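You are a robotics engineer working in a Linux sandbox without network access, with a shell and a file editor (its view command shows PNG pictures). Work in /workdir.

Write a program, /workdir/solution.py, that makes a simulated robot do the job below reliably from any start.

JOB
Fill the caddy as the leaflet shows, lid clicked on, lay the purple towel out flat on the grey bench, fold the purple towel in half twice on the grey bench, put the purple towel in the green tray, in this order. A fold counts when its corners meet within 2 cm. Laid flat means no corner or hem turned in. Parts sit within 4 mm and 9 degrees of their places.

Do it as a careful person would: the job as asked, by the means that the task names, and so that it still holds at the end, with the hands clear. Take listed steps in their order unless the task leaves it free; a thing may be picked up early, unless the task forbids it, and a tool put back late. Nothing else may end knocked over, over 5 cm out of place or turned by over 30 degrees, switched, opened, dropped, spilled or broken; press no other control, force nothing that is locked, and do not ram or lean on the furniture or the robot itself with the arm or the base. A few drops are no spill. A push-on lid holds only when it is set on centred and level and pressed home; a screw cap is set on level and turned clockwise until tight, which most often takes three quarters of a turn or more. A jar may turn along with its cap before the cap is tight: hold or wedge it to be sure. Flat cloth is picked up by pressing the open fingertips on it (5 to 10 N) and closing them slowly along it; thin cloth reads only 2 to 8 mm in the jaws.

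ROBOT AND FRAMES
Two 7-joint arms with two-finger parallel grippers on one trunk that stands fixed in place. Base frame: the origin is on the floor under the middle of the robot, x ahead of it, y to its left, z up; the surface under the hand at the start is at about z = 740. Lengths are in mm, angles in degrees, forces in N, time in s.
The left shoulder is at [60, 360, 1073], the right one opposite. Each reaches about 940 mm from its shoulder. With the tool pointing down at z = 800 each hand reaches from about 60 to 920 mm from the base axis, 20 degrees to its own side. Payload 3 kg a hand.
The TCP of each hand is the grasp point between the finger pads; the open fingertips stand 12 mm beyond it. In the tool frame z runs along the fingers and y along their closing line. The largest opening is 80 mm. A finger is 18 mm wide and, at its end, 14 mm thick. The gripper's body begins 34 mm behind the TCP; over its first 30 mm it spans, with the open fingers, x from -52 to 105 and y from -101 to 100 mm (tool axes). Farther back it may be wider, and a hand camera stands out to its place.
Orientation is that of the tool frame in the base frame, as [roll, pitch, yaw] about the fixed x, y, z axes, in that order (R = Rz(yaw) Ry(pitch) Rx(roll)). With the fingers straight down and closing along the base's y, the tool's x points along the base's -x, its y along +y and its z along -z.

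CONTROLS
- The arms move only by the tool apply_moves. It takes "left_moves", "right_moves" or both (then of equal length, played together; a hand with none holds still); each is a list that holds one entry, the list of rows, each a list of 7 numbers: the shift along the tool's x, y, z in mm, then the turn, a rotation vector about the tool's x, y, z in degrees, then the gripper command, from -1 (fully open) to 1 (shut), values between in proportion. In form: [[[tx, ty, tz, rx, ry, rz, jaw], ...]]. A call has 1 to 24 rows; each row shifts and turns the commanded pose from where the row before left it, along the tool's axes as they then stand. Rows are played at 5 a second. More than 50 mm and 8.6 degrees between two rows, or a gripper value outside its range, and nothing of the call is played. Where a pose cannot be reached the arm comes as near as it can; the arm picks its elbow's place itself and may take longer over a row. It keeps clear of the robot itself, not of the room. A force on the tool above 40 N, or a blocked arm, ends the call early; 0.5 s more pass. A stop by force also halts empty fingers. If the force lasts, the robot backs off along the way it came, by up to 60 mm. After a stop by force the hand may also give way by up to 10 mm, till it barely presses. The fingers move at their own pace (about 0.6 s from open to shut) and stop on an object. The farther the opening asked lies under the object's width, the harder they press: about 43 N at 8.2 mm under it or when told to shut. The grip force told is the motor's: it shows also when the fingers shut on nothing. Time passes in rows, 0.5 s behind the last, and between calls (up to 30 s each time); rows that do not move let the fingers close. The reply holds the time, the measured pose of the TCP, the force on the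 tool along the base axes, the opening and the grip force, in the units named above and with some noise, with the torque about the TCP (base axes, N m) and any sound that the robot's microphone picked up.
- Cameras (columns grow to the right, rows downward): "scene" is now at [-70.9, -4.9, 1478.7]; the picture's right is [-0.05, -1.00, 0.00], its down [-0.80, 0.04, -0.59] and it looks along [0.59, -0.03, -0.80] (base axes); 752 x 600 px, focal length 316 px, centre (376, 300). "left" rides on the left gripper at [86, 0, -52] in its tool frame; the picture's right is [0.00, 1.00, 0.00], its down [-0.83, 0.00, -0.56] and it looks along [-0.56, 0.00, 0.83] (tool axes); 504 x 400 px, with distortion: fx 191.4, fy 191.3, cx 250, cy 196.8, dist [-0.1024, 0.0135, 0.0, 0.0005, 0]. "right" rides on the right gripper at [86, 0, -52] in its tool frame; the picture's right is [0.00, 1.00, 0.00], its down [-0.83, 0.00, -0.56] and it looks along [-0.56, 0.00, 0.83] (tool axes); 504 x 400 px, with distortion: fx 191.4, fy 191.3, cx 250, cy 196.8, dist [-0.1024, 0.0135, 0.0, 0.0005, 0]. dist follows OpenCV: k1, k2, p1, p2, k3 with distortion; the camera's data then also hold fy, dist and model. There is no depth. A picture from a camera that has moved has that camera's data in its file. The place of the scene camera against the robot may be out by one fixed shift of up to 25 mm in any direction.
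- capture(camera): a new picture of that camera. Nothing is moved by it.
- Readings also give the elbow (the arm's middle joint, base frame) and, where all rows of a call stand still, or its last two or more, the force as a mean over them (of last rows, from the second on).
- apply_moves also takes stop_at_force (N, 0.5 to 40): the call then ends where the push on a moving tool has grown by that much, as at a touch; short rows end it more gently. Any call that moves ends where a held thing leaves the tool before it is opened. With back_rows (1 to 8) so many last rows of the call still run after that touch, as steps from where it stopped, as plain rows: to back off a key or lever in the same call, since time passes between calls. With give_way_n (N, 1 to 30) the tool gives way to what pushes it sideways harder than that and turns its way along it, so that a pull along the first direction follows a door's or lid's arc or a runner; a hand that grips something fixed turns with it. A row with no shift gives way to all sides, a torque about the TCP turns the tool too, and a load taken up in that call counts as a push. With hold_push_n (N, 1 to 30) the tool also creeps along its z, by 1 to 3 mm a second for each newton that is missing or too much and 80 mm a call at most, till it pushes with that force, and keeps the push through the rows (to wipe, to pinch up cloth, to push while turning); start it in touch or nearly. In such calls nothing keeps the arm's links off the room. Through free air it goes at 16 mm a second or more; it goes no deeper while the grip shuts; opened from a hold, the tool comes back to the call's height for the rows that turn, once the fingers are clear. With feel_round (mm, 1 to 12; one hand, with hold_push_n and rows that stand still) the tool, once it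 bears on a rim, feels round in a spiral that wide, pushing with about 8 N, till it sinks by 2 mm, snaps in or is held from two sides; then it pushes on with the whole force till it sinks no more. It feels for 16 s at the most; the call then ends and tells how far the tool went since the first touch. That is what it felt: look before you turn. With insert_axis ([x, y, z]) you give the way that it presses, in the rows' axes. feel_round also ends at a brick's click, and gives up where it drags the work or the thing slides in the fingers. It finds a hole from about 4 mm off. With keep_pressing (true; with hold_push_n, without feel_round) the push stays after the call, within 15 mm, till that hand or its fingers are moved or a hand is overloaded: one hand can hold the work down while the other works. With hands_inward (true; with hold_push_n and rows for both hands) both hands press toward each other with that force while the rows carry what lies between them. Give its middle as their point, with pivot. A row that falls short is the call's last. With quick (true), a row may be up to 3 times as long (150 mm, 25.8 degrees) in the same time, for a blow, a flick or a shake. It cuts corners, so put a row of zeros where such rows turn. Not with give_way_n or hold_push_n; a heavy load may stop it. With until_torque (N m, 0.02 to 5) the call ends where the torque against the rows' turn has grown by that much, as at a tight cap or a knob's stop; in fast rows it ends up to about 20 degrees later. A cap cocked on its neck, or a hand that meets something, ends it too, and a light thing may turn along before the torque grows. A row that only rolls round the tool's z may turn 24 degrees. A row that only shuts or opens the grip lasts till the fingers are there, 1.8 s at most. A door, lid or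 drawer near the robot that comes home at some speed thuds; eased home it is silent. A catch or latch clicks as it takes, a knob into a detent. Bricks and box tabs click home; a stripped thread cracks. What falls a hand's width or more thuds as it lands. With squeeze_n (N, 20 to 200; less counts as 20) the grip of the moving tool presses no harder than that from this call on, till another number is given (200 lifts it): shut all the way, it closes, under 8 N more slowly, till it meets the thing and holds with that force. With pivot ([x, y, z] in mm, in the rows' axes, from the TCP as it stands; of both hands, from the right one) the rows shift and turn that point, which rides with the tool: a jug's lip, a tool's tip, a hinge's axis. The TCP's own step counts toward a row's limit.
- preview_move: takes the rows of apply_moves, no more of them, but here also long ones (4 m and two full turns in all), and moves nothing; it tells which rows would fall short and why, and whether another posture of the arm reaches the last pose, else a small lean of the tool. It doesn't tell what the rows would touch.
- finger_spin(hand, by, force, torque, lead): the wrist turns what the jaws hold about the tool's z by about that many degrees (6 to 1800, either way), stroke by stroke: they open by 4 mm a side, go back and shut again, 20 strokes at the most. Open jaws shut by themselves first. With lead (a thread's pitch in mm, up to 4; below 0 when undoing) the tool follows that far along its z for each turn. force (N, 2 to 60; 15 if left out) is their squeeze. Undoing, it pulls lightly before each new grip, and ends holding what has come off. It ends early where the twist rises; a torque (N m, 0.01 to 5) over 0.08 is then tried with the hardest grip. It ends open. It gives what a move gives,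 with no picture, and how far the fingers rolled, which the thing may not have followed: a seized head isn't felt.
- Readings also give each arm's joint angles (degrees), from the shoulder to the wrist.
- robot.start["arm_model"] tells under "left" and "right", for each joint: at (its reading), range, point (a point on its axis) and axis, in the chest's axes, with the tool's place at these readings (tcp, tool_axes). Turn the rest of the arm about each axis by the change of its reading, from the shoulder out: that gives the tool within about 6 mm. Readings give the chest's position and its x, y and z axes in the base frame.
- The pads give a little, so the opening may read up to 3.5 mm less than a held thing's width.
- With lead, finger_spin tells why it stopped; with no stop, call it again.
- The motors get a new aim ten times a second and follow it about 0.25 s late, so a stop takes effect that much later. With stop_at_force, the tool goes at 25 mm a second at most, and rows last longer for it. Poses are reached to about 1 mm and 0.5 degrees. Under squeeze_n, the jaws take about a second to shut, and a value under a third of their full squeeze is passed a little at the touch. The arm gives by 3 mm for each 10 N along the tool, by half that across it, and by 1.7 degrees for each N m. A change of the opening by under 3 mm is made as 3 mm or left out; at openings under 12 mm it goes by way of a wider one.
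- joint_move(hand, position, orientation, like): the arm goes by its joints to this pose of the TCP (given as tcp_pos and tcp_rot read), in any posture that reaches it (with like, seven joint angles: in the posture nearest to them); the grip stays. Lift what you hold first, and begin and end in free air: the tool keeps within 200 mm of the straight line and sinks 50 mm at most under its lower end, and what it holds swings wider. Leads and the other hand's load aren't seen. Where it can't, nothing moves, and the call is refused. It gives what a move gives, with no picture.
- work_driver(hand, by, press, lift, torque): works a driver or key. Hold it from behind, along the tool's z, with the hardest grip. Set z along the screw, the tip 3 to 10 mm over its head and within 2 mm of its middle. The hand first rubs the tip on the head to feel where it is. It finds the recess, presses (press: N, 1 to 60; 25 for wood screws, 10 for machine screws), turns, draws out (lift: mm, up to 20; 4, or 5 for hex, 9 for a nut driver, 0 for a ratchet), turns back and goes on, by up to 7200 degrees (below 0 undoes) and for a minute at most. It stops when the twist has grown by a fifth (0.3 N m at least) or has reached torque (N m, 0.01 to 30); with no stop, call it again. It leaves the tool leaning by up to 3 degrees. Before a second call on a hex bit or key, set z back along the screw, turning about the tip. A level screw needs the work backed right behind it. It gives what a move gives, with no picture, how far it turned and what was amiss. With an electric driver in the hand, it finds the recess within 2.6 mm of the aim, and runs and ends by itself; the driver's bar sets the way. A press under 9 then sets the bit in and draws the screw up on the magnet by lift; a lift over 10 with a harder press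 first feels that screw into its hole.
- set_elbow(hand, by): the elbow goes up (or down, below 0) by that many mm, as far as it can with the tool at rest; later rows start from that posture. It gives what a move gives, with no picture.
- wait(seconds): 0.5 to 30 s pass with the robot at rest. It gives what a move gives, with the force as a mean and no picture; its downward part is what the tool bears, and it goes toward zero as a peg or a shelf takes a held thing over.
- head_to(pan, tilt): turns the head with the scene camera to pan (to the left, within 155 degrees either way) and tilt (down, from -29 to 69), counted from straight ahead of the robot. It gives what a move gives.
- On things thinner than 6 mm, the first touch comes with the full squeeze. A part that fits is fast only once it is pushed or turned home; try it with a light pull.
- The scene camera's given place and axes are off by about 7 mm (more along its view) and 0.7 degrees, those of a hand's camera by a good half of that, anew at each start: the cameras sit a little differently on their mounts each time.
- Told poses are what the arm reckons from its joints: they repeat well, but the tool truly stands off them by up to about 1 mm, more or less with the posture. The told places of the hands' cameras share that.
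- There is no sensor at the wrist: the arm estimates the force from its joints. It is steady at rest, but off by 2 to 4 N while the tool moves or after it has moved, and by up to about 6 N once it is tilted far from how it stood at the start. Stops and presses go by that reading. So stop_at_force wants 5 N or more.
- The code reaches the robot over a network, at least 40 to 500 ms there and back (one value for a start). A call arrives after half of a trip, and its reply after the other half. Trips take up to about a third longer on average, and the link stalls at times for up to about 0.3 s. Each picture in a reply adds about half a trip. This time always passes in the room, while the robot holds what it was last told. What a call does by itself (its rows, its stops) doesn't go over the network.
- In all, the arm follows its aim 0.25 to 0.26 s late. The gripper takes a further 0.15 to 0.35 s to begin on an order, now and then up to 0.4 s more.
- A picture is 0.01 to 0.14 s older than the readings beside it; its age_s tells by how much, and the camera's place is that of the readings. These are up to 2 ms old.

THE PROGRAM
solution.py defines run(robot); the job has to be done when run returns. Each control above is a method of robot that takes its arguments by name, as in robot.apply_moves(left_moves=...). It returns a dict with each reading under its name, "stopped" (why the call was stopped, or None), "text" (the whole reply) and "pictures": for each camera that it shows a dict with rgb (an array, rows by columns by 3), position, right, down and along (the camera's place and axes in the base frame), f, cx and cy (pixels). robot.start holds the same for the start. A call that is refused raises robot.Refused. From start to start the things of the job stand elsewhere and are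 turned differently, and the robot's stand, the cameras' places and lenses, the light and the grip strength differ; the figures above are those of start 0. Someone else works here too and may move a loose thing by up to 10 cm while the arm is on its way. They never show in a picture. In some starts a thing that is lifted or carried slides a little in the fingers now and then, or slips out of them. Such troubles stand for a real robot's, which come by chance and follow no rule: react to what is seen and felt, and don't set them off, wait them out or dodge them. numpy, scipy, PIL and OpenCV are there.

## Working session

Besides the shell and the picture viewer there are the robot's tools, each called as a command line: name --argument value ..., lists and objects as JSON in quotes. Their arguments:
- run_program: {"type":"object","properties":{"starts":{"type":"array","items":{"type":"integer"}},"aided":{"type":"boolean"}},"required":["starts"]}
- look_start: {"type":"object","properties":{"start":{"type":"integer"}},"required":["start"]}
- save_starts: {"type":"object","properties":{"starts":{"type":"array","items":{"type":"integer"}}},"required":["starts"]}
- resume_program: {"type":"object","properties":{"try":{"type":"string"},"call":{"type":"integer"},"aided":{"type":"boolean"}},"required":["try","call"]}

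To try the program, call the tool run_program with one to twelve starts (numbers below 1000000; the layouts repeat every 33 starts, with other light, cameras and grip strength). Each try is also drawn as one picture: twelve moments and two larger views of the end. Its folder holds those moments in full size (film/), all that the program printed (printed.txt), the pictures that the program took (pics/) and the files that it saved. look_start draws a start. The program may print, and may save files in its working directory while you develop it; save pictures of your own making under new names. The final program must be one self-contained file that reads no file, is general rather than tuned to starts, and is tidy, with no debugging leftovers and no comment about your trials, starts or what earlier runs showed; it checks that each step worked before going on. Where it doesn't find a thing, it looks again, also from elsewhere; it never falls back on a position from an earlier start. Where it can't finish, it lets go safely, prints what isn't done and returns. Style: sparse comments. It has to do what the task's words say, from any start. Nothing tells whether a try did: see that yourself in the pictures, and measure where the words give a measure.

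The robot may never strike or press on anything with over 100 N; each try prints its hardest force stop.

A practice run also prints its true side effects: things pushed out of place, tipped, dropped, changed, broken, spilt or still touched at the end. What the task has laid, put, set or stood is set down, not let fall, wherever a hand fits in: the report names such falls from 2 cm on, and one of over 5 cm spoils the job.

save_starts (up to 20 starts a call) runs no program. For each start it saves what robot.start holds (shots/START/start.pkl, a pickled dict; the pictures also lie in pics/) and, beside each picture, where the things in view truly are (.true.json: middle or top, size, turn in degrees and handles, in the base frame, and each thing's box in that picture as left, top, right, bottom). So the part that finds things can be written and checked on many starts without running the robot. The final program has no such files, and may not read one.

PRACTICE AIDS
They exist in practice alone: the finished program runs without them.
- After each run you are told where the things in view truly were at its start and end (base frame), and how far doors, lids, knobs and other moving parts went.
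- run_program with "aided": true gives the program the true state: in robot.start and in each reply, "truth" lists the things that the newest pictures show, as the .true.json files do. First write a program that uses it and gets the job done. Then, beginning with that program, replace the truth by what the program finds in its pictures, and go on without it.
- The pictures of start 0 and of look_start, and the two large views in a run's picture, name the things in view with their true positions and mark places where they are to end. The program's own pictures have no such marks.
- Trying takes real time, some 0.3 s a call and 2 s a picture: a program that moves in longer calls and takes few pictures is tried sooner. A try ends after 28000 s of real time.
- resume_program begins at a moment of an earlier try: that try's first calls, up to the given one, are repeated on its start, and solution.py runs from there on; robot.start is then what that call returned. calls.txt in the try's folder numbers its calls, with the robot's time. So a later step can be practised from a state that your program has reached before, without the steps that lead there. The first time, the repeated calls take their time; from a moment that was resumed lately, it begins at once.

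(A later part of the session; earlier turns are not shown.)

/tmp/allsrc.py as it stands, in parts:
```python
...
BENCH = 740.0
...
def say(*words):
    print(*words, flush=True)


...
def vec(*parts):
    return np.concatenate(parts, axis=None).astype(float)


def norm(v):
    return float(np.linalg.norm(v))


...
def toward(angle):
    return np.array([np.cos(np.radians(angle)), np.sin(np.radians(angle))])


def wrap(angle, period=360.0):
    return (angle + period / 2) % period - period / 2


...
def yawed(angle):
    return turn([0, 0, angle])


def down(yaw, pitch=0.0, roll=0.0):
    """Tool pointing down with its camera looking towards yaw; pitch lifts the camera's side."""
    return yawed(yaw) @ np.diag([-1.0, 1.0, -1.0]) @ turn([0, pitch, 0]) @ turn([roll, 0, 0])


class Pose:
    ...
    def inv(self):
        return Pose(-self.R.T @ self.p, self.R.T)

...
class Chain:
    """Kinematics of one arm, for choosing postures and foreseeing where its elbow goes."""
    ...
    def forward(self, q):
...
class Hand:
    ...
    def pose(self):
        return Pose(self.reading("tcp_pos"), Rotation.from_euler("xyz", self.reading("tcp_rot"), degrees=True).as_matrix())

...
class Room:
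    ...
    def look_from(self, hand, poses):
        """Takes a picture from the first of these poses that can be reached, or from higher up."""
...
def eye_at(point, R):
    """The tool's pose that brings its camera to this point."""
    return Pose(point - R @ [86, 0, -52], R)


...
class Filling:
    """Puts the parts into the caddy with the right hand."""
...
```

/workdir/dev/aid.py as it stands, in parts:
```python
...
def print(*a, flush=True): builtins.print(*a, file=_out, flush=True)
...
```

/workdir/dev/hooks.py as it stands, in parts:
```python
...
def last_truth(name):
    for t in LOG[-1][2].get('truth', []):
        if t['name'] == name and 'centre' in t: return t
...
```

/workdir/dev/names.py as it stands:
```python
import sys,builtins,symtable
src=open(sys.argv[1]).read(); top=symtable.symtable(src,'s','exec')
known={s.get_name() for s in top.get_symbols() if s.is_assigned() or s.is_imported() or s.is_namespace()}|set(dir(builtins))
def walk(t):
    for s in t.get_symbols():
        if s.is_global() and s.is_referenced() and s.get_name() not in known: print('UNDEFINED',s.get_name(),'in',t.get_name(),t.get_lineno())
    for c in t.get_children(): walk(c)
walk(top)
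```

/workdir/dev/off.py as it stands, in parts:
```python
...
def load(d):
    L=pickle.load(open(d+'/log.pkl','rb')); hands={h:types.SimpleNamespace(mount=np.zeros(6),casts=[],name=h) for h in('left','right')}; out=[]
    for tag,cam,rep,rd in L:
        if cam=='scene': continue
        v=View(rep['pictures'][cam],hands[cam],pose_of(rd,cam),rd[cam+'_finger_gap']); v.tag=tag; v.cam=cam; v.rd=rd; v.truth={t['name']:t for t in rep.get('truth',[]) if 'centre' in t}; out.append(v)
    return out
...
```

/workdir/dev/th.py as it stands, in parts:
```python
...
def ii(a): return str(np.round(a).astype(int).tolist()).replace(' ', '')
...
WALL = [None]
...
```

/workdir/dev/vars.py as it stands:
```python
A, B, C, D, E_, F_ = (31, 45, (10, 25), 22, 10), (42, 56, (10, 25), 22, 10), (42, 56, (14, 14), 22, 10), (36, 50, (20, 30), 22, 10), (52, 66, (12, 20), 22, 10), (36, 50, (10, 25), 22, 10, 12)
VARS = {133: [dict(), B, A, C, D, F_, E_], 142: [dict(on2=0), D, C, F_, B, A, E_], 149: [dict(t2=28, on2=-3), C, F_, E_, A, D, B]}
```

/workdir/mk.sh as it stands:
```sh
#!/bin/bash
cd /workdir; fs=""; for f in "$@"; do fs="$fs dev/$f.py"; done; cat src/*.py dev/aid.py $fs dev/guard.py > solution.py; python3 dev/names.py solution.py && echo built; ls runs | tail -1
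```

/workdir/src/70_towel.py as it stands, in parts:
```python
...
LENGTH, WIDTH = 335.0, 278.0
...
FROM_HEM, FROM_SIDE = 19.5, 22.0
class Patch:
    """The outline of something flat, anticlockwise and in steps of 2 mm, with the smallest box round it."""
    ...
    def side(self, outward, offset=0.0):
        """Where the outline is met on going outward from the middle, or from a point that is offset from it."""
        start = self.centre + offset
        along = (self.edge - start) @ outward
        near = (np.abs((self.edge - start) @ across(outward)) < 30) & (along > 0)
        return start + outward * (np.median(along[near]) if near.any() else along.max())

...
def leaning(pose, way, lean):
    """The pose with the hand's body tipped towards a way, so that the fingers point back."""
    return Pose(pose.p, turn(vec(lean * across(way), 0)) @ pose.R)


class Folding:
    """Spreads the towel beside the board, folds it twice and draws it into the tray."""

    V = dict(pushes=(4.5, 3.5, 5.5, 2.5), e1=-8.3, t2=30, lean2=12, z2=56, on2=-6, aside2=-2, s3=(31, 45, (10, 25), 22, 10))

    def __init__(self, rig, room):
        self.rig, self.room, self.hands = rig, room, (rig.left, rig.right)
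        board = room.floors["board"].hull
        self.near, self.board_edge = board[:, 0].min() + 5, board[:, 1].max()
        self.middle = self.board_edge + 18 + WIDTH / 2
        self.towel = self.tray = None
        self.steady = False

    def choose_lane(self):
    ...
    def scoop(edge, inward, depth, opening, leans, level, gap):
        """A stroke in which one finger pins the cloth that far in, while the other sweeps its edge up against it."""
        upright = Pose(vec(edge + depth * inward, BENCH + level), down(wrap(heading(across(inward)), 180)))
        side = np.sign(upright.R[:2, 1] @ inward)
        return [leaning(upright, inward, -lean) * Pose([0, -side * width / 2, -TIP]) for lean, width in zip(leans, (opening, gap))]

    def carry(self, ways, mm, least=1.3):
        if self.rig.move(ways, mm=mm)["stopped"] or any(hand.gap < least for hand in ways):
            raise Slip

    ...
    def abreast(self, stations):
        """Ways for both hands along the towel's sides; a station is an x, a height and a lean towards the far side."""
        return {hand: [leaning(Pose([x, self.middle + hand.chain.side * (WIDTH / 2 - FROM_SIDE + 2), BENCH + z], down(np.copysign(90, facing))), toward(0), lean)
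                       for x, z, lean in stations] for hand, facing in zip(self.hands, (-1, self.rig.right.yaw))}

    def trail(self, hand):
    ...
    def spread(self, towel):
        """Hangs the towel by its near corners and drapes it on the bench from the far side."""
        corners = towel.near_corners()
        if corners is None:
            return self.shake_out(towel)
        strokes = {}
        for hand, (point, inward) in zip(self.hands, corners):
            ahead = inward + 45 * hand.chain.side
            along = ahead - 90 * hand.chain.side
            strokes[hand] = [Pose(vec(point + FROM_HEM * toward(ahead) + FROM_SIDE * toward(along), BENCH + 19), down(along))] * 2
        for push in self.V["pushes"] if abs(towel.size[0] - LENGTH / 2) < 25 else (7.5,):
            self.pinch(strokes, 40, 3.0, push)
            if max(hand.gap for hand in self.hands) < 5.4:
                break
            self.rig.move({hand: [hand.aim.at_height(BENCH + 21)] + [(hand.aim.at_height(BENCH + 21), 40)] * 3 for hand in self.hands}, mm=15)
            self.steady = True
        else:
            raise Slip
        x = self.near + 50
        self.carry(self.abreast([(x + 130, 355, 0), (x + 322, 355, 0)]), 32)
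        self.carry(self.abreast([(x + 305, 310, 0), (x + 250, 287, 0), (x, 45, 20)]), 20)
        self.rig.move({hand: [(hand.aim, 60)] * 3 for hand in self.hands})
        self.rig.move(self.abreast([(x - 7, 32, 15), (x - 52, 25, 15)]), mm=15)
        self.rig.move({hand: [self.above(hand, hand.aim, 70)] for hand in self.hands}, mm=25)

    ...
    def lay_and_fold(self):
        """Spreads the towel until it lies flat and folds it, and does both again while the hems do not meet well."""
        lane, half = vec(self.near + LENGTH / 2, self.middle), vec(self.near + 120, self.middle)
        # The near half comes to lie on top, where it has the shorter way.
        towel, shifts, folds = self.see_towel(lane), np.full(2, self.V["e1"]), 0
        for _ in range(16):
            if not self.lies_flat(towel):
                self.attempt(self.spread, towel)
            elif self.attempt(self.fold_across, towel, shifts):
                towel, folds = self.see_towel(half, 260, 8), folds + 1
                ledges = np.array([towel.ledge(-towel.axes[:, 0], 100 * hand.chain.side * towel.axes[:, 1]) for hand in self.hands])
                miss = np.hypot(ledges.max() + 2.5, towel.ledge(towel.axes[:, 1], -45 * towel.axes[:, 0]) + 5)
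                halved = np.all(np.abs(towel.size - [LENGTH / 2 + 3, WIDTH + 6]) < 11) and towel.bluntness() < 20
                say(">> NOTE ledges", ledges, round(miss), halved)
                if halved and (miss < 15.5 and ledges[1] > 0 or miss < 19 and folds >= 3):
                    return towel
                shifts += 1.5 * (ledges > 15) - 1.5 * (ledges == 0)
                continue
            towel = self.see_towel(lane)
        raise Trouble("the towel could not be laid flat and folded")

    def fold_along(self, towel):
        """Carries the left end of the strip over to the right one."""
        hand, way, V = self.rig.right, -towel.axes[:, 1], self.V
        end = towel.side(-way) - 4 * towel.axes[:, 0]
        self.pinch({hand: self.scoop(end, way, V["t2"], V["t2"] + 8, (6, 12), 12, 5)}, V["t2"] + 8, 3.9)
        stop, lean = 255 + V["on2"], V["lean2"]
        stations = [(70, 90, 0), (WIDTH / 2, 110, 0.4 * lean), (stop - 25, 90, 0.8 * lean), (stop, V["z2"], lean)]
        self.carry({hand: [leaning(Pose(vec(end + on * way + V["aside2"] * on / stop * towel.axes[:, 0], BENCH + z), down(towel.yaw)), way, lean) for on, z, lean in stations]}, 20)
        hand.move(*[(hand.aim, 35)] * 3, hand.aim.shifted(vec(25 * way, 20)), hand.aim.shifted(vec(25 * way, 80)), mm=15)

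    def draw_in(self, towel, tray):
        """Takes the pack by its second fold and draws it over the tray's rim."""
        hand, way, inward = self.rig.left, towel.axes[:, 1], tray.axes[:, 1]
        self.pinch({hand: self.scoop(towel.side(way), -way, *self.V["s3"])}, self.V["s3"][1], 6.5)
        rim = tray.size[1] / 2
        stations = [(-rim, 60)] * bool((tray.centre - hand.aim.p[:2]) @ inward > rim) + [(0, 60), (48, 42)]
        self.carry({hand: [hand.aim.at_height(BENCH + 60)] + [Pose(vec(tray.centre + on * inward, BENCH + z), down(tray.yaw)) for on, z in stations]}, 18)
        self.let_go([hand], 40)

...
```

```bash
cd /workdir; grep -E '^#' runs/049_start133/out.txt | sed -n 1,175p | grep -E 'fold_across|spread' | sed -E 's/ f\[[^]]*\]//g; s/ gf [0-9]+//g; s/ real [0-9]+//' | cut -c1-220 | sed -n '1,200p' | awk 'NR%2==1' | head -60
```

```text
#20 spread pinch apply  t=33.9  | r p[522.6, 38.6, 1001.2] gap 40.0 q[16, 26, 26, 94, 2, 78, 40] e-270
#22 spread pinch apply  t=40.2  | l p[430.3, 340.2, 1039.6] gap 40.0 q[8, -30, -4, 153, -3, 57, 5] e378
#26 spread pinch apply  t=45.4  | l p[341.5, 120.4, 758.5] gap 40.0 q[40, 19, 0, 158, -2, 3, -58] e244 | r p[387.6, -83.2, 759.1] gap 40.0 q[11, 26, 21, 145, -42, 14, -59] e-292
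#28 spread pinch apply  t=53.9  | l p[341.1, 120.8, 787.6] gap 4.0 q[38, 12, 2, 160, -2, 8, -59] e266 | r p[387.6, -83.5, 787.8] gap 4.0 q[5, 21, 28, 148, -35, 17, -65] e-306
#30 spread apply  t=63.4  | l p[343.9, 157.3, 785.6] gap 4.0 q[32, 13, 1, 152, 20, 32, -76] e277 | r p[343.8, -80.0, 786.1] gap 4.0 q[-5, 24, 42, 145, -8, 33, -46] e-323
#32 spread apply  t=67.4  | l p[291.5, 158.2, 766.5] gap 60.4 q[34, 13, 7, 162, 26, 18, -75] e266 | r p[291.2, -80.4, 766.4] gap 59.6 q[2, 23, 38, 154, -13, 20, -38] e-302
#39 fold_across pinch apply  t=77.8  | r p[524.4, 39.4, 1002.3] gap 44.8 q[43, 25, -7, 93, 15, 80, 31] e-227
#41 fold_across pinch apply  t=83.6  | l p[429.4, 340.0, 1039.8] gap 44.4 q[2, -30, 1, 153, 0, 57, 2] e362
#45 fold_across pinch apply  t=88.5  | l p[435.3, 158.6, 758.0] gap 44.4 q[25, 23, 2, 148, -6, 9, -57] e273 | r p[435.7, -73.4, 759.4] gap 44.8 q[62, 29, -19, 138, 32, 17, 103] e-179
#47 fold_across pinch apply  t=95.7  | l p[434.6, 158.4, 788.0] gap 4.0 q[23, 17, 4, 150, -5, 13, -57] e288 | r p[434.9, -73.5, 786.3] gap 4.0 q[65, 24, -23, 140, 29, 20, 106] e-194
#49 fold_across apply  t=103.8  | l p[497.4, 158.6, 767.5] gap 4.0 q[10, 31, 12, 124, 2, 46, -70] e303 | r p[498.2, -78.7, 767.2] gap 3.6 q[79, 53, -52, 112, 56, 68, 84] e-95
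#51 fold_across apply  t=109.7  | l p[522.9, 159.2, 890.1] gap 30.4 q[9, 13, 13, 130, 1, 46, -68] e317 | r p[523.9, -79.7, 888.9] gap 29.6 q[92, 41, -67, 119, 48, 64, 88] e-125
#58 spread pinch apply  t=122.3  | r p[379.4, -89.0, 839.1] gap 39.6 q[38, 7, 2, 153, 0, 20, -56] e-283
#60 spread pinch apply  t=126.5  | l p[361.5, 151.5, 839.5] gap 40.0 q[20, 0, 15, 162, 1, 18, -48] e311
#64 spread pinch apply {'hold_push_n': 4.5} t=132.7  | l p[361.2, 151.1, 759.9] gap 4.0 q[27, 19, 4, 158, -16, 3, -36] e273 | r p[380.7, -88.4, 759.4] gap 8.4 q[39, 22, 1, 150, -3, 8, -54] e-237
#66 spread apply  t=135.6  | l p[361.1, 151.3, 760.6] gap 40.0 q[27, 18, 3, 158, -17, 4, -34] e273 | r p[379.5, -89.2, 760.8] gap 39.6 q[38, 22, 1, 150, -4, 8, -53] e-238
#68 spread pinch apply  t=137.7  | r p[378.5, -89.9, 838.6] gap 39.6 q[36, 7, 4, 153, -2, 20, -55] e-285
#70 spread pinch apply  t=139.8  | l p[361.8, 151.0, 837.5] gap 40.0 q[16, 1, 18, 162, -1, 17, -47] e312
#72 spread pinch apply {'hold_push_n': 3.5} t=156.0  | l p[362.3, 151.7, 760.4] gap 4.0 q[26, 19, 4, 158, -21, 4, -31] e278 | r p[379.0, -89.0, 759.4] gap 8.0 q[36, 22, 3, 150, -5, 8, -52] e-240
#74 spread apply  t=158.9  | l p[362.6, 152.0, 761.5] gap 40.0 q[25, 18, 4, 158, -22, 4, -31] e280 | r p[378.8, -89.7, 760.7] gap 40.0 q[37, 22, 2, 150, -6, 8, -52] e-242
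#76 spread pinch apply  t=161.0  | r p[378.9, -89.4, 838.6] gap 40.0 q[33, 7, 7, 153, -2, 20, -54] e-287
#78 spread pinch apply  t=163.1  | l p[363.1, 151.1, 839.2] gap 40.0 q[11, 1, 23, 162, -1, 18, -47] e313
#80 spread pinch apply {'hold_push_n': 5.5} t=170.3  | l p[363.4, 151.1, 758.9] gap 4.0 q[24, 19, 5, 157, -27, 4, -27] e281 | r p[380.2, -89.3, 759.4] gap 7.2 q[36, 22, 3, 150, -8, 7, -50] e-243
#82 spread apply  t=173.4  | l p[362.9, 151.4, 761.6] gap 40.0 q[22, 19, 6, 158, -27, 4, -27] e285 | r p[378.9, -89.9, 761.3] gap 40.4 q[35, 22, 3, 150, -8, 8, -50] e-245
#84 spread pinch apply  t=175.5  | r p[378.9, -89.5, 838.5] gap 40.4 q[31, 7, 9, 153, -3, 20, -54] e-287
#86 spread pinch apply  t=177.6  | l p[362.4, 151.5, 839.0] gap 40.0 q[6, 1, 28, 162, -1, 17, -46] e313
#88 spread pinch apply {'hold_push_n': 2.5} t=191.1  | l p[362.2, 151.6, 760.2] gap 4.0 q[20, 19, 8, 157, -32, 5, -23] e288 | r p[379.2, -89.8, 759.7] gap 5.2 q[34, 22, 4, 150, -10, 8, -48] e-246
#90 spread apply  t=196.1  | l p[666.4, 157.9, 1094.9] gap 4.0 q[0, 16, 22, 95, -6, 70, -68] e331 | r p[664.1, -79.8, 1095.3] gap 5.2 q[20, 21, 6, 87, -2, 72, -64] e-288
#92 spread apply  t=203.4  | l p[343.0, 157.8, 785.6] gap 59.6 q[1, 15, 29, 153, 5, 31, -65] e317 | r p[343.0, -79.5, 784.5] gap 59.6 q[27, 18, 14, 145, 16, 34, -64] e-261
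#94 spread apply  t=206.3  | l p[316.5, 135.9, 834.6] gap 59.6 q[1, 2, 38, 158, 16, 33, -65] e307 | r p[291.6, -79.4, 834.1] gap 59.6 q[29, 4, 18, 155, 19, 32, -59] e-287
#99 fold_across pinch apply  t=215.2  | r p[524.0, 39.6, 1001.4] gap 44.4 q[31, 24, 7, 94, 10, 78, 35] e-244
#101 fold_across pinch apply  t=218.6  | r p[430.6, -80.0, 839.2] gap 44.4 q[76, 15, -36, 144, 22, 25, 112] e-228
#103 fold_across pinch apply  t=223.1  | l p[435.5, 151.6, 837.8] gap 44.8 q[-8, 10, 34, 150, -16, 22, -51] e331
#107 fold_across pinch apply {'hold_push_n': 7.5} t=233.9  | l p[435.8, 151.5, 756.2] gap 4.0 q[3, 26, 18, 145, -39, 12, -34] e323 | r p[431.4, -79.0, 756.3] gap 5.6 q[64, 29, -21, 139, 38, 16, 100] e-173
#109 fold_across apply  t=238.8  | l p[318.2, 158.0, 930.7] gap 4.0 q[-4, -22, 40, 158, 28, 56, -76] e302 | r p[317.7, -78.9, 931.0] gap 4.8 q[150, 32, -106, 148, 45, 64, 100] e-217
#111 fold_across apply  t=249.7  | l p[497.6, 159.2, 765.7] gap 30.0 q[-7, 35, 28, 124, -11, 47, -61] e350 | r p[497.7, -80.7, 766.3] gap 30.4 q[78, 53, -52, 112, 56, 69, 83] e-95
#118 spread pinch apply  t=261.8  | r p[476.0, 39.7, 921.8] gap 40.4 q[46, 24, -6, 107, 16, 66, 31] e-220
#120 spread pinch apply  t=266.1  | l p[430.8, 340.7, 1040.1] gap 40.0 q[-24, -32, 26, 152, 16, 59, -10] e283
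#124 spread pinch apply  t=271.1  | l p[364.7, 156.7, 759.7] gap 40.0 q[14, 20, 11, 156, -39, 6, -28] e302 | r p[371.6, -79.9, 760.0] gap 40.4 q[40, 22, 1, 150, -4, 8, -47] e-232
#126 spread pinch apply  t=281.4  | l p[365.1, 156.4, 787.7] gap 3.2 q[5, 14, 21, 159, -30, 10, -35] e316 | r p[371.5, -80.3, 786.2] gap 5.2 q[38, 17, 3, 151, -3, 12, -48] e-252
#128 spread apply  t=290.8  | l p[343.2, 158.7, 785.4] gap 3.2 q[-7, 17, 35, 153, 0, 31, -61] e331 | r p[342.6, -79.5, 783.5] gap 5.2 q[33, 18, 8, 144, 18, 34, -66] e-253
#130 spread apply  t=294.1  | l p[291.2, 158.8, 766.7] gap 60.0 q[-2, 16, 34, 163, -3, 16, -54] e318 | r p[291.7, -79.9, 765.8] gap 59.6 q[39, 17, 10, 153, 22, 21, -63] e-240
#137 fold_across pinch apply  t=304.2  | r p[523.4, 38.6, 1000.2] gap 44.8 q[38, 24, -1, 94, 12, 78, 33] e-235
#139 fold_across pinch joint  t=307.7  | r p[426.8, -77.4, 839.2] gap 44.8 q[78, 16, -37, 144, 22, 26, 112] e-225
#141 fold_across pinch apply  t=309.6  | l p[430.1, 339.7, 1040.1] gap 44.8 q[3, -29, 0, 153, 0, 57, 3] e364
#145 fold_across pinch apply  t=314.6  | l p[431.2, 153.4, 759.0] gap 44.8 q[26, 23, 2, 149, -6, 9, -56] e270 | r p[427.4, -77.3, 758.5] gap 44.8 q[67, 29, -23, 139, 38, 18, 100] e-171
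#147 fold_across pinch apply  t=323.2  | l p[430.8, 153.6, 788.0] gap 4.0 q[24, 17, 4, 150, -5, 13, -57] e284 | r p[426.4, -77.0, 786.5] gap 4.4 q[70, 24, -27, 141, 34, 20, 103] e-188
#149 fold_across apply  t=331.1  | l p[497.8, 157.3, 767.9] gap 4.0 q[10, 31, 12, 124, 3, 46, -71] e302 | r p[498.4, -78.2, 767.4] gap 4.4 q[79, 53, -52, 112, 56, 68, 84] e-95
#151 fold_across apply  t=334.5 STOP | l p[498.0, 156.9, 768.2] gap 30.0 q[10, 31, 12, 124, 3, 46, -70] e300 | r p[499.1, -77.5, 769.7] gap 29.6 q[79, 52, -52, 113, 56, 68, 84] e-97
```

```bash
cd /workdir; cat dev/mock.py | head -80; cat > /tmp/k.py <<'E'
import sys,pickle,glob
src=''.join(open(f).read() for f in sorted(glob.glob('/workdir/src/*.py'))); exec(src)
st=pickle.load(open('/workdir/shots/0/start.pkl','rb'))
chest=np.array(st['chest position'])
ch={n:Chain(st['arm_model'][n],chest) for n in ('left','right')}
np.set_printoptions(precision=2,suppress=True)
for n,q in (('left',[10, 31, 12, 124, 3, 46, -70]),('right',[79, 52, -52, 113, 56, 68, 84])):
    t,p,a=ch[n].forward(q); print(n,t.p); print(np.c_[p,a])
E
python3 /tmp/k.py
```

```text
"""mock.py [start]: runs solution.py on a kinematic stand-in, to catch plain coding slips"""
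import sys,os,pickle,runpy,numpy as np,json
s=int(sys.argv[1]) if len(sys.argv)>1 else 2
os.makedirs('/tmp/001_start%d'%s,exist_ok=True); os.chdir('/tmp/001_start%d'%s)
G=runpy.run_path('/workdir/solution.py'); Pose,turn,Rot=G['Pose'],G['turn'],G['Rotation']
class Robot:
    class Refused(Exception): pass
    def __init__(self):
        self.start=pickle.load(open('/workdir/shots/%d/start.pkl'%s,'rb')); self.st=dict(self.start); self.n=0
        self.st['truth']=[t for c in ('scene','left','right') for t in json.load(open('/workdir/shots/%d/pics/000_%s.true.json'%(s,c)))['things']]
        self.ch={h:G['Chain'](self.start['arm_model'][h],np.array(self.start['chest position'])) for h in ('left','right')}
    def put(self,h,p,q=None):
        self.st[h+'_tcp_pos']=p.p.round(1).tolist(); self.st[h+'_tcp_rot']=Rot.from_matrix(p.R).as_euler('xyz',degrees=True).tolist()
        self.st[h+'_joint angles']=self.ch[h].converge(self.st[h+'_joint angles'] if q is None else q,p,rounds=5)[0].tolist()
    def reply(self):
        self.n+=1
        if self.n>400: raise SystemExit('400 calls')
        return dict(self.st,stopped=None,text='')
    def apply_moves(self,**k):
        assert len({len(v[0]) for n,v in k.items() if n.endswith('_moves')})==1
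        for h in ('left','right'):
            for r in k.get(h+'_moves',[[]])[0]:
                assert len(k[h+'_moves'][0])<=24 and np.linalg.norm(r[:3])<=50 and np.linalg.norm(r[3:6])<=8.6 and -1<=r[6]<=1,r
                self.put(h,Pose(self.st[h+'_tcp_pos'],Rot.from_euler('xyz',self.st[h+'_tcp_rot'],degrees=True).as_matrix())*Pose(r[:3],turn(r[3:6]))); self.st[h+'_finger_gap']=max(4.,40*(1-r[6]))
        json.dumps(k); return self.reply()
    def joint_move(self,hand,position,orientation,like): self.put(hand,Pose(position,Rot.from_euler('xyz',orientation,degrees=True).as_matrix()),like); return self.reply()
    def capture(self,camera): return self.reply()
    def wait(self,seconds): return self.reply()
    def head_to(self,**k): return self.reply()
G['run'](Robot()); print(open('out.txt').read()[-600:])
left [498.64 157.64 770.58]
[[  60.    359.8  1073.1     0.      0.     -1.  ]
 [  60.    359.8  1073.1     0.17    0.98    0.  ]
 [ 220.31  331.52 1343.93   -0.51    0.09   -0.86]
 [ 285.46  302.59 1302.37    0.35    0.93   -0.11]
 [ 498.97  188.02  993.41   -0.37    0.24    0.9 ]
 [ 498.97  188.02  993.41    0.3     0.95   -0.13]
 [ 536.18  158.45  863.26    0.37    0.01    0.93]]
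right [497.78 -77.75 770.11]
[[  60.   -360.2  1073.1     0.      0.      1.  ]
 [  60.   -360.2  1073.1    -0.98    0.19    0.  ]
 [ 107.52 -115.84 1267.69    0.15    0.77    0.62]
 [ 177.35  -97.56 1227.67   -0.51    0.59   -0.62]
 [ 492.37  -69.29  994.9     0.72   -0.1    -0.69]
 [ 492.37  -69.29  994.9     0.1     0.99   -0.03]
 [ 534.47  -78.27  863.13   -0.37    0.01   -0.93]]
```

```bash
cd /workdir; cat > dev/wr.py <<'E'
import sys,pickle,glob,re
src=''.join(open(f).read() for f in sorted(glob.glob('/workdir/src/*.py'))); exec(src)
st=pickle.load(open('/workdir/shots/0/start.pkl','rb'))
chest=np.array(st['chest position'])
ch={n:Chain(st['arm_model'][n],chest) for n in ('left','right')}
def caps(n,q):
    t,p,a=ch[n].forward(q); s=-ch[n].side
    f=-a[4] if a[4]@(p[4]-p[3])<0 else a[4]
    inner=a[5]*s
    pts=[(p[4]+inner*70,60),(p[4],55),(p[6],50),(p[6]+100*t.R[:,2]*-1,45),(p[3],60),(p[3]+inner*0,60)]
    pts+=[(p[4]+inner*80-f*k,30) for k in (60,120,180)]+[(p[4]-f*k,60) for k in (210,260,310)]
    return pts
def gap(ql,qr): return min(norm(a-b)-r-s for a,r in caps('left',ql) for b,s in caps('right',qr))
for d in sorted(glob.glob('/workdir/runs/%s*'%sys.argv[1])):
    q={}; out=[]
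    for l in open(d+'/out.txt'):
        if l.startswith('#'):
            for h,v in re.findall(r'\| ([lr]) p.*?q(\[[^]]*\])',l): q[h]=eval(v)
            if len(q)==2:
                g=gap(q['l'],q['r'])
                if g<float(sys.argv[2]): out.append('%s %s %.0f'%(l.split()[0],l.split()[1][:8],g))
    print(d.split('/')[-1],'; '.join(out))
E
python3 dev/wr.py 049 50; python3 dev/wr.py 048 50
```

```text
049_start133 #48 fold_acr 39; #49 fold_acr 1; #50 fold_acr 10; #51 fold_acr 20; #109 fold_acr 20; #110 fold_acr 26; #111 fold_acr 29; #112 fold_acr 20; #145 fold_acr 47; #146 fold_acr 43; #148 fold_acr 39; #149 fold_acr 0; #150 fold_acr 4; #151 fold_acr 4
049_start142 #31 spread 45; #32 spread 45; #33 spread 49; #34 spread 48; #47 fold_acr 49; #50 fold_acr 38; #51 fold_acr 9; #52 fold_acr 5; #53 fold_acr 12
049_start149 #32 spread 47; #33 spread 47; #50 fold_acr 38; #51 fold_acr -3; #52 fold_acr 4; #53 fold_acr 20
048_start100 #50 x 35; #51 x 15; #52 x 12; #53 x 7; #54 x 14; #69 spread 50; #88 x 28; #89 x 23; #90 x 5; #91 x 7; #92 x 13; #107 spread 50; #143 x 26; #144 x 18; #145 x 7; #146 x 11; #147 x 14; #213 x 24; #214 x 17; #215 x 18; #216 x 15; #217 x 20
048_start109 #67 spread 43; #68 spread 43; #83 x 33; #84 x 28; #85 x 11; #86 x 11; #87 x 15; #140 spread 47; #156 x 21; #157 x 23; #158 x 21; #159 x 21; #160 x 24; #202 x 46; #205 x 41; #206 x 23; #207 x 0; #208 x 9; #209 x 17; #261 x 27; #262 x 23; #263 x 18; #264 x 18; #265 x 24
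```

```bash
cd /workdir; cp -r src /tmp/src_0410; python3 - <<'E'
p='src/70_towel.py'; s=open(p).read()
def rep(a,b):
    global s
    assert s.count(a)==1,a
    s=s.replace(a,b)
rep('''    V = dict(pushes=(4.5, 3.5, 5.5, 2.5), e1=-8.3, t2=30, lean2=12, z2=56, on2=-6, aside2=-2, s3=(31, 45, (10, 25), 22, 10))

''','')
rep('''        return {hand: [leaning(Pose([x, self.middle + hand.chain.side * (WIDTH / 2 - FROM_SIDE + 2), BENCH + z], down(np.copysign(90, facing))), toward(0), lean)
                       for x, z, lean in stations] for hand, facing in zip(self.hands, (-1, self.rig.right.yaw))}
''','''        # The left hand also tips outward, to keep the wrists apart.
        turns = down(-90, -7), down(np.copysign(90, self.rig.right.yaw))
        return {hand: [leaning(Pose([x, self.middle + hand.chain.side * (WIDTH / 2 - FROM_SIDE + 2), BENCH + z], R), toward(0), lean)
                       for x, z, lean in stations] for hand, R in zip(self.hands, turns)}
''')
rep('self.V["pushes"]','(4.5, 3.5, 5.5, 2.5)')
rep('np.full(2, self.V["e1"])','np.full(2, -8.3)')
rep('''                say(">> NOTE ledges", ledges, round(miss), halved)
''','')
rep('''        hand, way, V = self.rig.right, -towel.axes[:, 1], self.V
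''','''        hand, way = self.rig.right, -towel.axes[:, 1]
''')
rep('''self.scoop(end, way, V["t2"], V["t2"] + 8, (6, 12), 12, 5)}, V["t2"] + 8, 3.9)
        stop, lean = 255 + V["on2"], V["lean2"]
        stations = [(70, 90, 0), (WIDTH / 2, 110, 0.4 * lean), (stop - 25, 90, 0.8 * lean), (stop, V["z2"], lean)]
        self.carry({hand: [leaning(Pose(vec(end + on * way + V["aside2"] * on / stop * towel.axes[:, 0], BENCH + z), down(towel.yaw)), way, lean) for on, z, lean in stations]}, 20)
''','''self.scoop(end, way, 30, 38, (6, 12), 12, 5)}, 38, 3.9)
        stations = [(70, 90, 0), (WIDTH / 2, 110, 5), (228, 90, 10), (253, 56, 12)]
        self.carry({hand: [leaning(Pose(vec(end + on * (way - 0.008 * towel.axes[:, 0]), BENCH + z), down(towel.yaw)), way, lean) for on, z, lean in stations]}, 20)
''')
rep('''self.scoop(towel.side(way), -way, *self.V["s3"])}, self.V["s3"][1], 6.5)''','''self.scoop(towel.side(way), -way, 38, 52, (10, 25), 22, 10)}, 52, 6.5, 10)''')
open(p,'w').write(s)
E
cat > /tmp/k2.py <<'E'
exec(open('/tmp/k.py').read().split('for n,q')[0])
print(down(-90,-7)@[0,0,-223], down(-90,7)@[0,0,-223], down(-90,0)@[86,0,0])
E
python3 /tmp/k2.py
cat > dev/f2.py <<'E'
_frun = Filling.run
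def frun(self):
    try: _frun(self)
    finally:
        self.room.look_from(self.hand, [eye_at(self.caddy.pose([-40, 0, 240]), down(0, 20))])
        c = last_truth('wooden caddy'); C = Pose([*c['centre'][:2], 748], yawed(c['yaw'] + 90)); s = []
        for p in self.parts.values():
            t = last_truth(NAMES[p.name])
            s.append('%s %s' % (p.name, t and '%s t%.0f%s' % (ii(C.inv()(t['centre']) - p.seat - p.middle), t['tilt'], ' y%.0f' % wrap(t['yaw'] - c['yaw'], 360 / len(p.turns)) if p.period else '')))
        print('>> END t=%.0f' % self.hand.rig.state['t'], '; '.join(s))
        WALL[0] = self.room
Filling.run = frun
_ledge = Patch.ledge
def ledge(self, *a):
    r = _ledge(self, *a); print('LEDGE', r); return r
Patch.ledge = ledge
E
echo 'VARS = {}' > dev/vars.py
./mk.sh vars hooks th f2
```

```text
[ -0.    27.18 221.34] [  0.   -27.18 221.34] [-0. 86.  0.]
built
049_start149
```

run_program --starts '[5,22,24]' --aided true

```text
start 5: the program ran to its end; ended at 756 s after 484 calls; force stops 0; side effects: none; picture: runs/050_start5/film.png
truly, at the start (base frame, mm): hand cream jar middle [453.0, -173.0, 765.0], turned -90.0 degrees; nail oil bottle middle [475.0, -234.0, 781.0], turned 158.0 degrees; sanding block middle [436.0, -507.0, 752.0], turned 179.0 degrees; nail file middle [316.0, -275.0, 805.0], turned -90.0 degrees; cuticle stick middle [317.0, -312.0, 805.0], turned -90.0 degrees; dotting pen middle [318.0, -352.0, 806.0], turned -90.0 degrees; dusting brush middle [442.0, -357.0, 787.0], turned 81.0 degrees; cream jar lid middle [383.0, -178.0, 754.0], turned -103.0 degrees; purple towel middle [444.0, 48.0, 754.0], its own corners [[460.0, 60.0, 743.0], [557.0, -28.0, 746.0], [390.0, -109.0,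 743.0], [325.0, 146.0, 743.0]], 48% lying open; grey bench top [648.0, 52.0, 740.0], turned -90.0 degrees; green tray top [420.0, 343.0, 744.0], turned -85.0 degrees; caddy leaflet middle [792.0, 103.0, 873.0], turned -97.0 degrees; wooden caddy middle [558.0, -253.0, 762.0], turned -90.0 degrees; green tray middle [420.0, 343.0, 749.0], turned -85.0 degrees; caddy work board middle [453.0, -253.0, 755.0], turned -90.0 degrees
truly, at the end (base frame, mm): hand cream jar middle [538.0, -183.0, 781.0], turned -62.0 degrees; nail oil bottle middle [537.0, -243.0, 797.0], turned -89.0 degrees; sanding block middle [539.0, -315.0, 776.0], turned -89.0 degrees; nail file middle [585.0, -177.0, 807.0], turned -90.0 degrees; cuticle stick middle [584.0, -223.0, 807.0], turned -179.0 degrees; dotting pen middle [586.0, -270.0, 808.0], turned 162.0 degrees; dusting brush middle [586.0, -326.0, 803.0], turned 95.0 degrees; cream jar lid middle [538.0, -183.0, 799.0], turned -102.0 degrees; purple towel middle [408.0, 357.0, 757.0], its own corners [[325.0, 301.0, 767.0], [323.0, 304.0, 747.0], [328.0, 301.0, 753.0], [336.0, 277.0, 759.0]], 26% lying open; grey bench top [648.0, 52.0, 740.0], turned -90.0 degrees; green tray top [420.0, 347.0, 744.0], turned -85.0 degrees; green tray middle [420.0, 347.0, 749.0], turned -85.0 degrees; caddy work board middle [453.0, -253.0, 755.0], turned -90.0 degrees; wooden caddy middle [558.0, -255.0, 762.0], turned -90.0 degrees; pink t-shirt middle [762.0, 486.0, 775.0], its own corners (two of the hem, then the upper outer ends) [[786.0, 426.0, 741.0], [739.0, 476.0, 741.0], [772.0, 593.0, 741.0], [800.0, 510.0, 741.0]], the middle of its top edge [783.0, 502.0, 817.0], 17% lying open

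start 22: the program ran to its end; ended at 833 s after 582 calls; force stops 0; side effects: ct file on the floor; picture: runs/050_start22/film.png
truly, at the start (base frame, mm): hand cream jar middle [472.0, -256.0, 765.0], turned 8.0 degrees; nail oil bottle middle [388.0, -365.0, 781.0], turned 92.0 degrees; sanding block middle [264.0, -420.0, 752.0], turned 88.0 degrees; nail file middle [316.0, -375.0, 805.0], turned -90.0 degrees; cuticle stick middle [317.0, -412.0, 805.0], turned -90.0 degrees; dotting pen middle [318.0, -452.0, 806.0], turned -90.0 degrees; dusting brush middle [444.0, -387.0, 787.0], turned -36.0 degrees; cream jar lid middle [388.0, -313.0, 754.0], turned -90.0 degrees; purple towel middle [444.0, -52.0, 754.0], its own corners [[460.0, -40.0, 743.0], [557.0, -128.0, 746.0], [390.0, -209.0, 743.0], [326.0, 46.0, 743.0]], 48% lying open; grey bench top [648.0, -48.0, 740.0], turned -90.0 degrees; green tray top [416.0, 258.0, 744.0], turned -88.0 degrees; caddy work board middle [453.0, -353.0, 755.0], turned -90.0 degrees; wooden caddy middle [558.0, -353.0, 762.0], turned -90.0 degrees; caddy leaflet middle [747.0, 23.0, 873.0], turned -74.0 degrees; green tray middle [416.0, 258.0, 749.0], turned -88.0 degrees
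truly, at the end (base frame, mm): hand cream jar middle [539.0, -280.0, 781.0], turned 20.0 degrees; nail oil bottle middle [538.0, -341.0, 797.0], turned -91.0 degrees; sanding block middle [538.0, -412.0, 776.0], turned 90.0 degrees; nail file middle [-62.0, -351.0, 2.0], turned -61.0 degrees; cuticle stick middle [584.0, -321.0, 807.0], turned -165.0 degrees; dotting pen middle [586.0, -368.0, 808.0], turned -135.0 degrees; dusting brush middle [586.0, -424.0, 803.0], turned -4.0 degrees; cream jar lid middle [539.0, -280.0, 799.0], turned -149.0 degrees; purple towel middle [412.0, 263.0, 756.0], its own corners [[322.0, 215.0, 764.0], [331.0, 198.0, 747.0], [336.0, 197.0, 753.0], [339.0, 190.0, 761.0]], 27% lying open; grey bench top [648.0, -48.0, 740.0], turned -90.0 degrees; green tray top [416.0, 258.0, 744.0], turned -88.0 degrees; caddy work board middle [453.0, -353.0, 755.0], turned -90.0 degrees; wooden caddy middle [558.0, -353.0, 762.0], turned -90.0 degrees; green tray middle [416.0, 258.0, 749.0], turned -88.0 degrees; pink t-shirt middle [762.0, 386.0, 775.0], its own corners (two of the hem, then the upper outer ends) [[786.0, 326.0, 741.0], [739.0, 376.0, 741.0], [772.0, 493.0, 741.0], [800.0, 410.0, 741.0]], the middle of its top edge [783.0, 402.0, 817.0], 17% lying open

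start 24: the program ran to its end; ended at 738 s after 513 calls; force stops 0; side effects: none; picture: runs/050_start24/film.png
truly, at the start (base frame, mm): hand cream jar middle [453.0, -173.0, 765.0], turned -90.0 degrees; nail oil bottle middle [429.0, -259.0, 781.0], turned 20.0 degrees; sanding block middle [328.0, -479.0, 752.0], turned 10.0 degrees; nail file middle [316.0, -275.0, 805.0], turned -90.0 degrees; cuticle stick middle [317.0, -312.0, 805.0], turned -90.0 degrees; dotting pen middle [318.0, -352.0, 806.0], turned -90.0 degrees; dusting brush middle [406.0, -314.0, 787.0], turned 42.0 degrees; cream jar lid middle [335.0, -165.0, 754.0], turned 11.0 degrees; purple towel middle [444.0, 48.0, 754.0], its own corners [[460.0, 60.0, 743.0], [557.0, -28.0, 746.0], [390.0, -109.0, 743.0], [325.0, 146.0, 743.0]], 48% lying open; grey bench top [648.0, 52.0, 740.0], turned -90.0 degrees; green tray top [428.0, 390.0, 744.0], turned -92.0 degrees; wooden caddy middle [558.0, -253.0, 762.0], turned -90.0 degrees; caddy work board middle [453.0, -253.0, 755.0], turned -90.0 degrees; caddy leaflet middle [773.0, 101.0, 873.0], turned -87.0 degrees; green tray middle [428.0, 390.0, 749.0], turned -92.0 degrees
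truly, at the end (base frame, mm): hand cream jar middle [537.0, -181.0, 781.0], turned -105.0 degrees; nail oil bottle middle [536.0, -240.0, 797.0], turned -90.0 degrees; sanding block middle [536.0, -313.0, 776.0], turned 90.0 degrees; nail file middle [584.0, -175.0, 807.0], turned -90.0 degrees; cuticle stick middle [584.0, -221.0, 807.0], turned 40.0 degrees; dotting pen middle [584.0, -268.0, 808.0], turned -165.0 degrees; dusting brush middle [585.0, -325.0, 803.0], turned 40.0 degrees; cream jar lid middle [537.0, -181.0, 799.0], turned 43.0 degrees; purple towel middle [423.0, 396.0, 758.0], its own corners [[334.0, 348.0, 767.0], [332.0, 348.0, 747.0], [338.0, 344.0, 753.0], [346.0, 329.0, 761.0]], 26% lying open; grey bench top [648.0, 52.0, 740.0], turned -90.0 degrees; green tray top [428.0, 390.0, 744.0], turned -92.0 degrees; green tray middle [428.0, 390.0, 749.0], turned -92.0 degrees; caddy work board middle [452.0, -253.0, 755.0], turned -90.0 degrees; wooden caddy middle [557.0, -253.0, 762.0], turned -90.0 degrees; pink t-shirt middle [762.0, 486.0, 775.0], its own corners (two of the hem, then the upper outer ends) [[786.0, 426.0, 741.0], [739.0, 476.0, 741.0], [772.0, 593.0, 741.0], [800.0, 510.0, 741.0]], the middle of its top edge [783.0, 502.0, 817.0], 17% lying open
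```

```bash
cd /workdir; python3 sum.py 050
```

```text
== 050_start22 
  looks {'block': 6, 'stick': 3, 'pen': 3}
   #338 NOTE lower_in file put_in False calls 96 [-3.8  1.8 26.4]
   #423 NOTE lower_in file set_down False calls 82 [ 1.2  2.4 23. ]
   #424 file let_go apply  ! heard: thud
   #427 CLOSE file False 0.01 err [375.8 -23.8 803.2] tilt 0.1/90 yaw -28.9 true miss [-648.   -76.  -805.2]
   #431 NOTE candidates file [] ([-62.0, -351.0, 2.0], 90)
   #433 NOTE candidates file [] ([-62.0, -351.0, 2.0], 90)
   #435 NOTE candidates file [] ([-62.0, -351.0, 2.0], 90)
   #437 NOTE candidates file [] ([-62.0, -351.0, 2.0], 90)
   #439 NOTE candidates file [] ([-62.0, -351.0, 2.0], 90)
   #439 TROUBLE file find the file is not to be seen
   #439 TROUBLE file install the file is not to be seen
   #477 NOTE candidates file [] ([-62.0, -351.0, 2.0], 90)
   #479 NOTE candidates file [] ([-62.0, -351.0, 2.0], 90)
   #481 NOTE candidates file [] ([-62.0, -351.0, 2.0], 90)
   #483 NOTE candidates file [] ([-62.0, -351.0, 2.0], 90)
   #485 NOTE candidates file [] ([-62.0, -351.0, 2.0], 90)
   #485 TROUBLE file find the file is not to be seen
   #485 TROUBLE file install the file is not to be seen
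   #495 NOTE candidates file [] ([-62.0, -351.0, 2.0], 90)
   #497 NOTE candidates file [] ([-62.0, -351.0, 2.0], 90)
   #499 NOTE candidates file [] ([-62.0, -351.0, 2.0], 90)
   #501 NOTE candidates file [] ([-62.0, -351.0, 2.0], 90)
   #503 NOTE candidates file [] ([-62.0, -351.0, 2.0], 90)
   #503 TROUBLE file find the file is not to be seen
   #503 TROUBLE file install the file is not to be seen
   #509 END t=674 jar [1,1,0] t0; lid [1,1,0] t0; block [0,1,0] t90 y0; bottle [0,0,0] t0 y-1; stick [-2,2,0] t3; file [-648,-76,-805] t90 y29; brush [0,1,2] t0; pen [0,1,0] t0
   #537 [339,280] y0 b7 a1.00 | FLAT 0.99 9.0
   #553 [170,282] y1 b9 a0.50 | STRIP right [4,-2] left [13,-1] z[9,9] 0.52 23.0
   #565 [178,151] y1 b18 a0.27 | PACK B[5,-2] C[9,-9] D[-6,12] z[3,9,17,21] spread 26 0.28 36.0
   #580 [181,153] y-2 b20 a0.28 | PACK B[5,-1] C[8,-8] D[-10,17] z[7,13,21,24] spread 30 0.27 39.0
   #582 Not done: filling the caddy: the file is not to be seen
   gaps ['[4.8, 4.8]', '[4.4, 4.2]', '[4.8]', '[10.2]'] 
== 050_start24 
  looks {'block': 6, 'pen': 3, 'brush': 3, 'stick': 6}
   #69 block pick_up apply     REFUSED joint_move it found no way there; nothing moved
   #70 block pick_up apply     REFUSED joint_move it found no way there; nothing moved
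   #70 NOTE withdraw block pick_up
   #73 block pick_up apply     REFUSED joint_move it found no way there; nothing moved
   #76 NOT THERE
   #76 MISSED block
   #78 block close_look apply  ! right hand out of reach, approached as far as the arm can: row 2 (row 2: joint 4 at its end (1 is at the shoulder); short by 11.0 mm and 0.0 degr
   #80 CLOSE block False 0.01 err [-85.2  -2.3  -0.2] tilt 0.0/0 yaw -0.5 true miss [-126. -163.  -24.]
   #84 NOTE candidates block [([411.0, -476.0, 752.0], 0)] ([412.0, -476.0, 752.0], 0)
   #200 stick carry apply     REFUSED joint_move it found no way there; nothing moved
   #201 stick carry apply     REFUSED joint_move it found no way there; nothing moved
   #203 stick carry joint  ! the right forearm leant on something, up to 14 N
   #203 stick carry joint  ! stopped (right hand): the arm was blocked (forearm on something outside)
   #205 stick carry joint  ! the right forearm leant on something, up to 21 N
   #205 stick carry joint  ! stopped (right hand): the arm was blocked (forearm on something outside)
   #207 stick carry joint  ! the right forearm leant on something, up to 12 N
   #207 stick carry joint  ! stopped (right hand): the arm was blocked (forearm on something outside)
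   #241 NOTE lower_in stick set_down True calls 31 [ 0.7 -2.8 -0.1]
   #256 stick carry apply     REFUSED joint_move it found no way there; nothing moved
   #257 stick carry apply     REFUSED joint_move it found no way there; nothing moved
   #259 stick carry joint  ! the right forearm leant on something, up to 20 N
   #259 stick carry joint  ! stopped (right hand): the arm was blocked (forearm on something outside)
   #260 stick carry apply  ! the right forearm leant on something, up to 8 N
   #261 stick carry joint  ! the right forearm leant on something, up to 15 N
   #261 stick carry joint  ! stopped (right hand): the arm was blocked (forearm on something outside)
   #262 stick carry apply  ! the right forearm leant on something, up to 13 N
   #263 stick carry joint  ! the right forearm leant on something, up to 45 N
   #263 stick carry joint  ! stopped (right hand): the arm was blocked (forearm on something outside)
   #287 stick carry apply     REFUSED joint_move it found no way there; nothing moved
   #288 stick carry apply     REFUSED joint_move it found no way there; nothing moved
   #290 stick carry joint  ! the right forearm leant on something, up to 19 N
   #290 stick carry joint  ! stopped (right hand): the arm was blocked (forearm on something outside)
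   #292 stick carry joint  ! the right forearm leant on something, up to 17 N
   #292 stick carry joint  ! stopped (right hand): the arm was blocked (forearm on something outside)
   #293 stick carry apply  ! the right forearm leant on something, up to 13 N
   #294 stick carry joint  ! the right forearm leant on something, up to 24 N
   #294 stick carry joint  ! stopped (right hand): the arm was blocked (forearm on something outside)
   #295 stick carry apply  ! the right forearm leant on something, up to 18 N
   #296 stick carry joint  ! the right forearm leant on something, up to 17 N
   #314 NOTE lower_in stick set_down True calls 17 [ 0.9 -2.4 -0. ]
   #332 stick carry apply     REFUSED joint_move it found no way there; nothing moved
   #425 END t=581 jar [0,0,0] t0; lid [0,0,0] t0; block [-1,0,0] t0 y0; bottle [-1,1,0] t0 y0; stick [-1,2,0] t2; file [-1,0,0] t0 y0; brush [0,0,2] t0; pen [-1,1,0] t0
   #453 [338,280] y1 b7 a0.99 | FLAT 1.0 7.0
   #473 [167,284] y1 b12 a0.50 | STRIP right [9,-7] left [14,-5] z[8,9] 0.51 23.0
   #485 [178,154] y4 b19 a0.27 | PACK B[9,-7] C[19,-23] D[11,-5] z[3,9,14,20] spread 30 0.26 39.0
   #501 [171,146] y-7 b16 a0.25 | PACK B[6,-3] C[16,-17] D[2,0] z[7,13,21,27] spread 24 0.26 49.0
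   gaps ['[4.8, 4.4]', '[5.0, 4.4]', '[5.6]', '[9.6]'] 
== 050_start5 
  looks {'block': 11}
   #71 CLOSE block False 0.09 err [-81.3  -2.9  -0.4] tilt 0.0/0 yaw 0.0 true miss [ -22. -192.  -24.]
   #75 NOTE candidates block [([530.0, -505.0, 752.0], 0)] ([531.0, -505.0, 752.0], 0)
   #203 NOTE lower_in block put_in True calls 15 [-0.4 -1.8  3.9]
   #251 NOTE lower_in block put_in True calls 10 [-0.3  0.9  1.7]
   #256 TROUBLE block install the block does not sit in its place
   #297 stick carry apply     REFUSED joint_move it found no way there; nothing moved
   #406 END t=591 jar [0,0,0] t0; lid [0,0,0] t0; block [1,0,0] t0 y1; bottle [-1,0,0] t0 y1; stick [-2,2,0] t2; file [-1,0,0] t0 y0; brush [0,1,2] t0; pen [0,1,0] t0
   #434 [339,279] y1 b5 a1.00 | FLAT 1.0 8.0
   #454 [170,283] y1 b11 a0.50 | STRIP right [7,-4] left [11,-4] z[8,9] 0.52 18.0
   #466 [176,165] y5 b16 a0.28 | PACK B[6,-4] C[16,-32] D[9,-4] z[3,9,13,24] spread 36 0.28 40.0
   #481 [173,161] y-0 b14 a0.27 | PACK B[5,-3] C[13,-27] D[2,-3] z[7,13,19,27] spread 30 0.26 40.0
   gaps ['[4.8, 4.8]', '[4.8, 4.8]', '[5.4]', '[9.9]'] 
```

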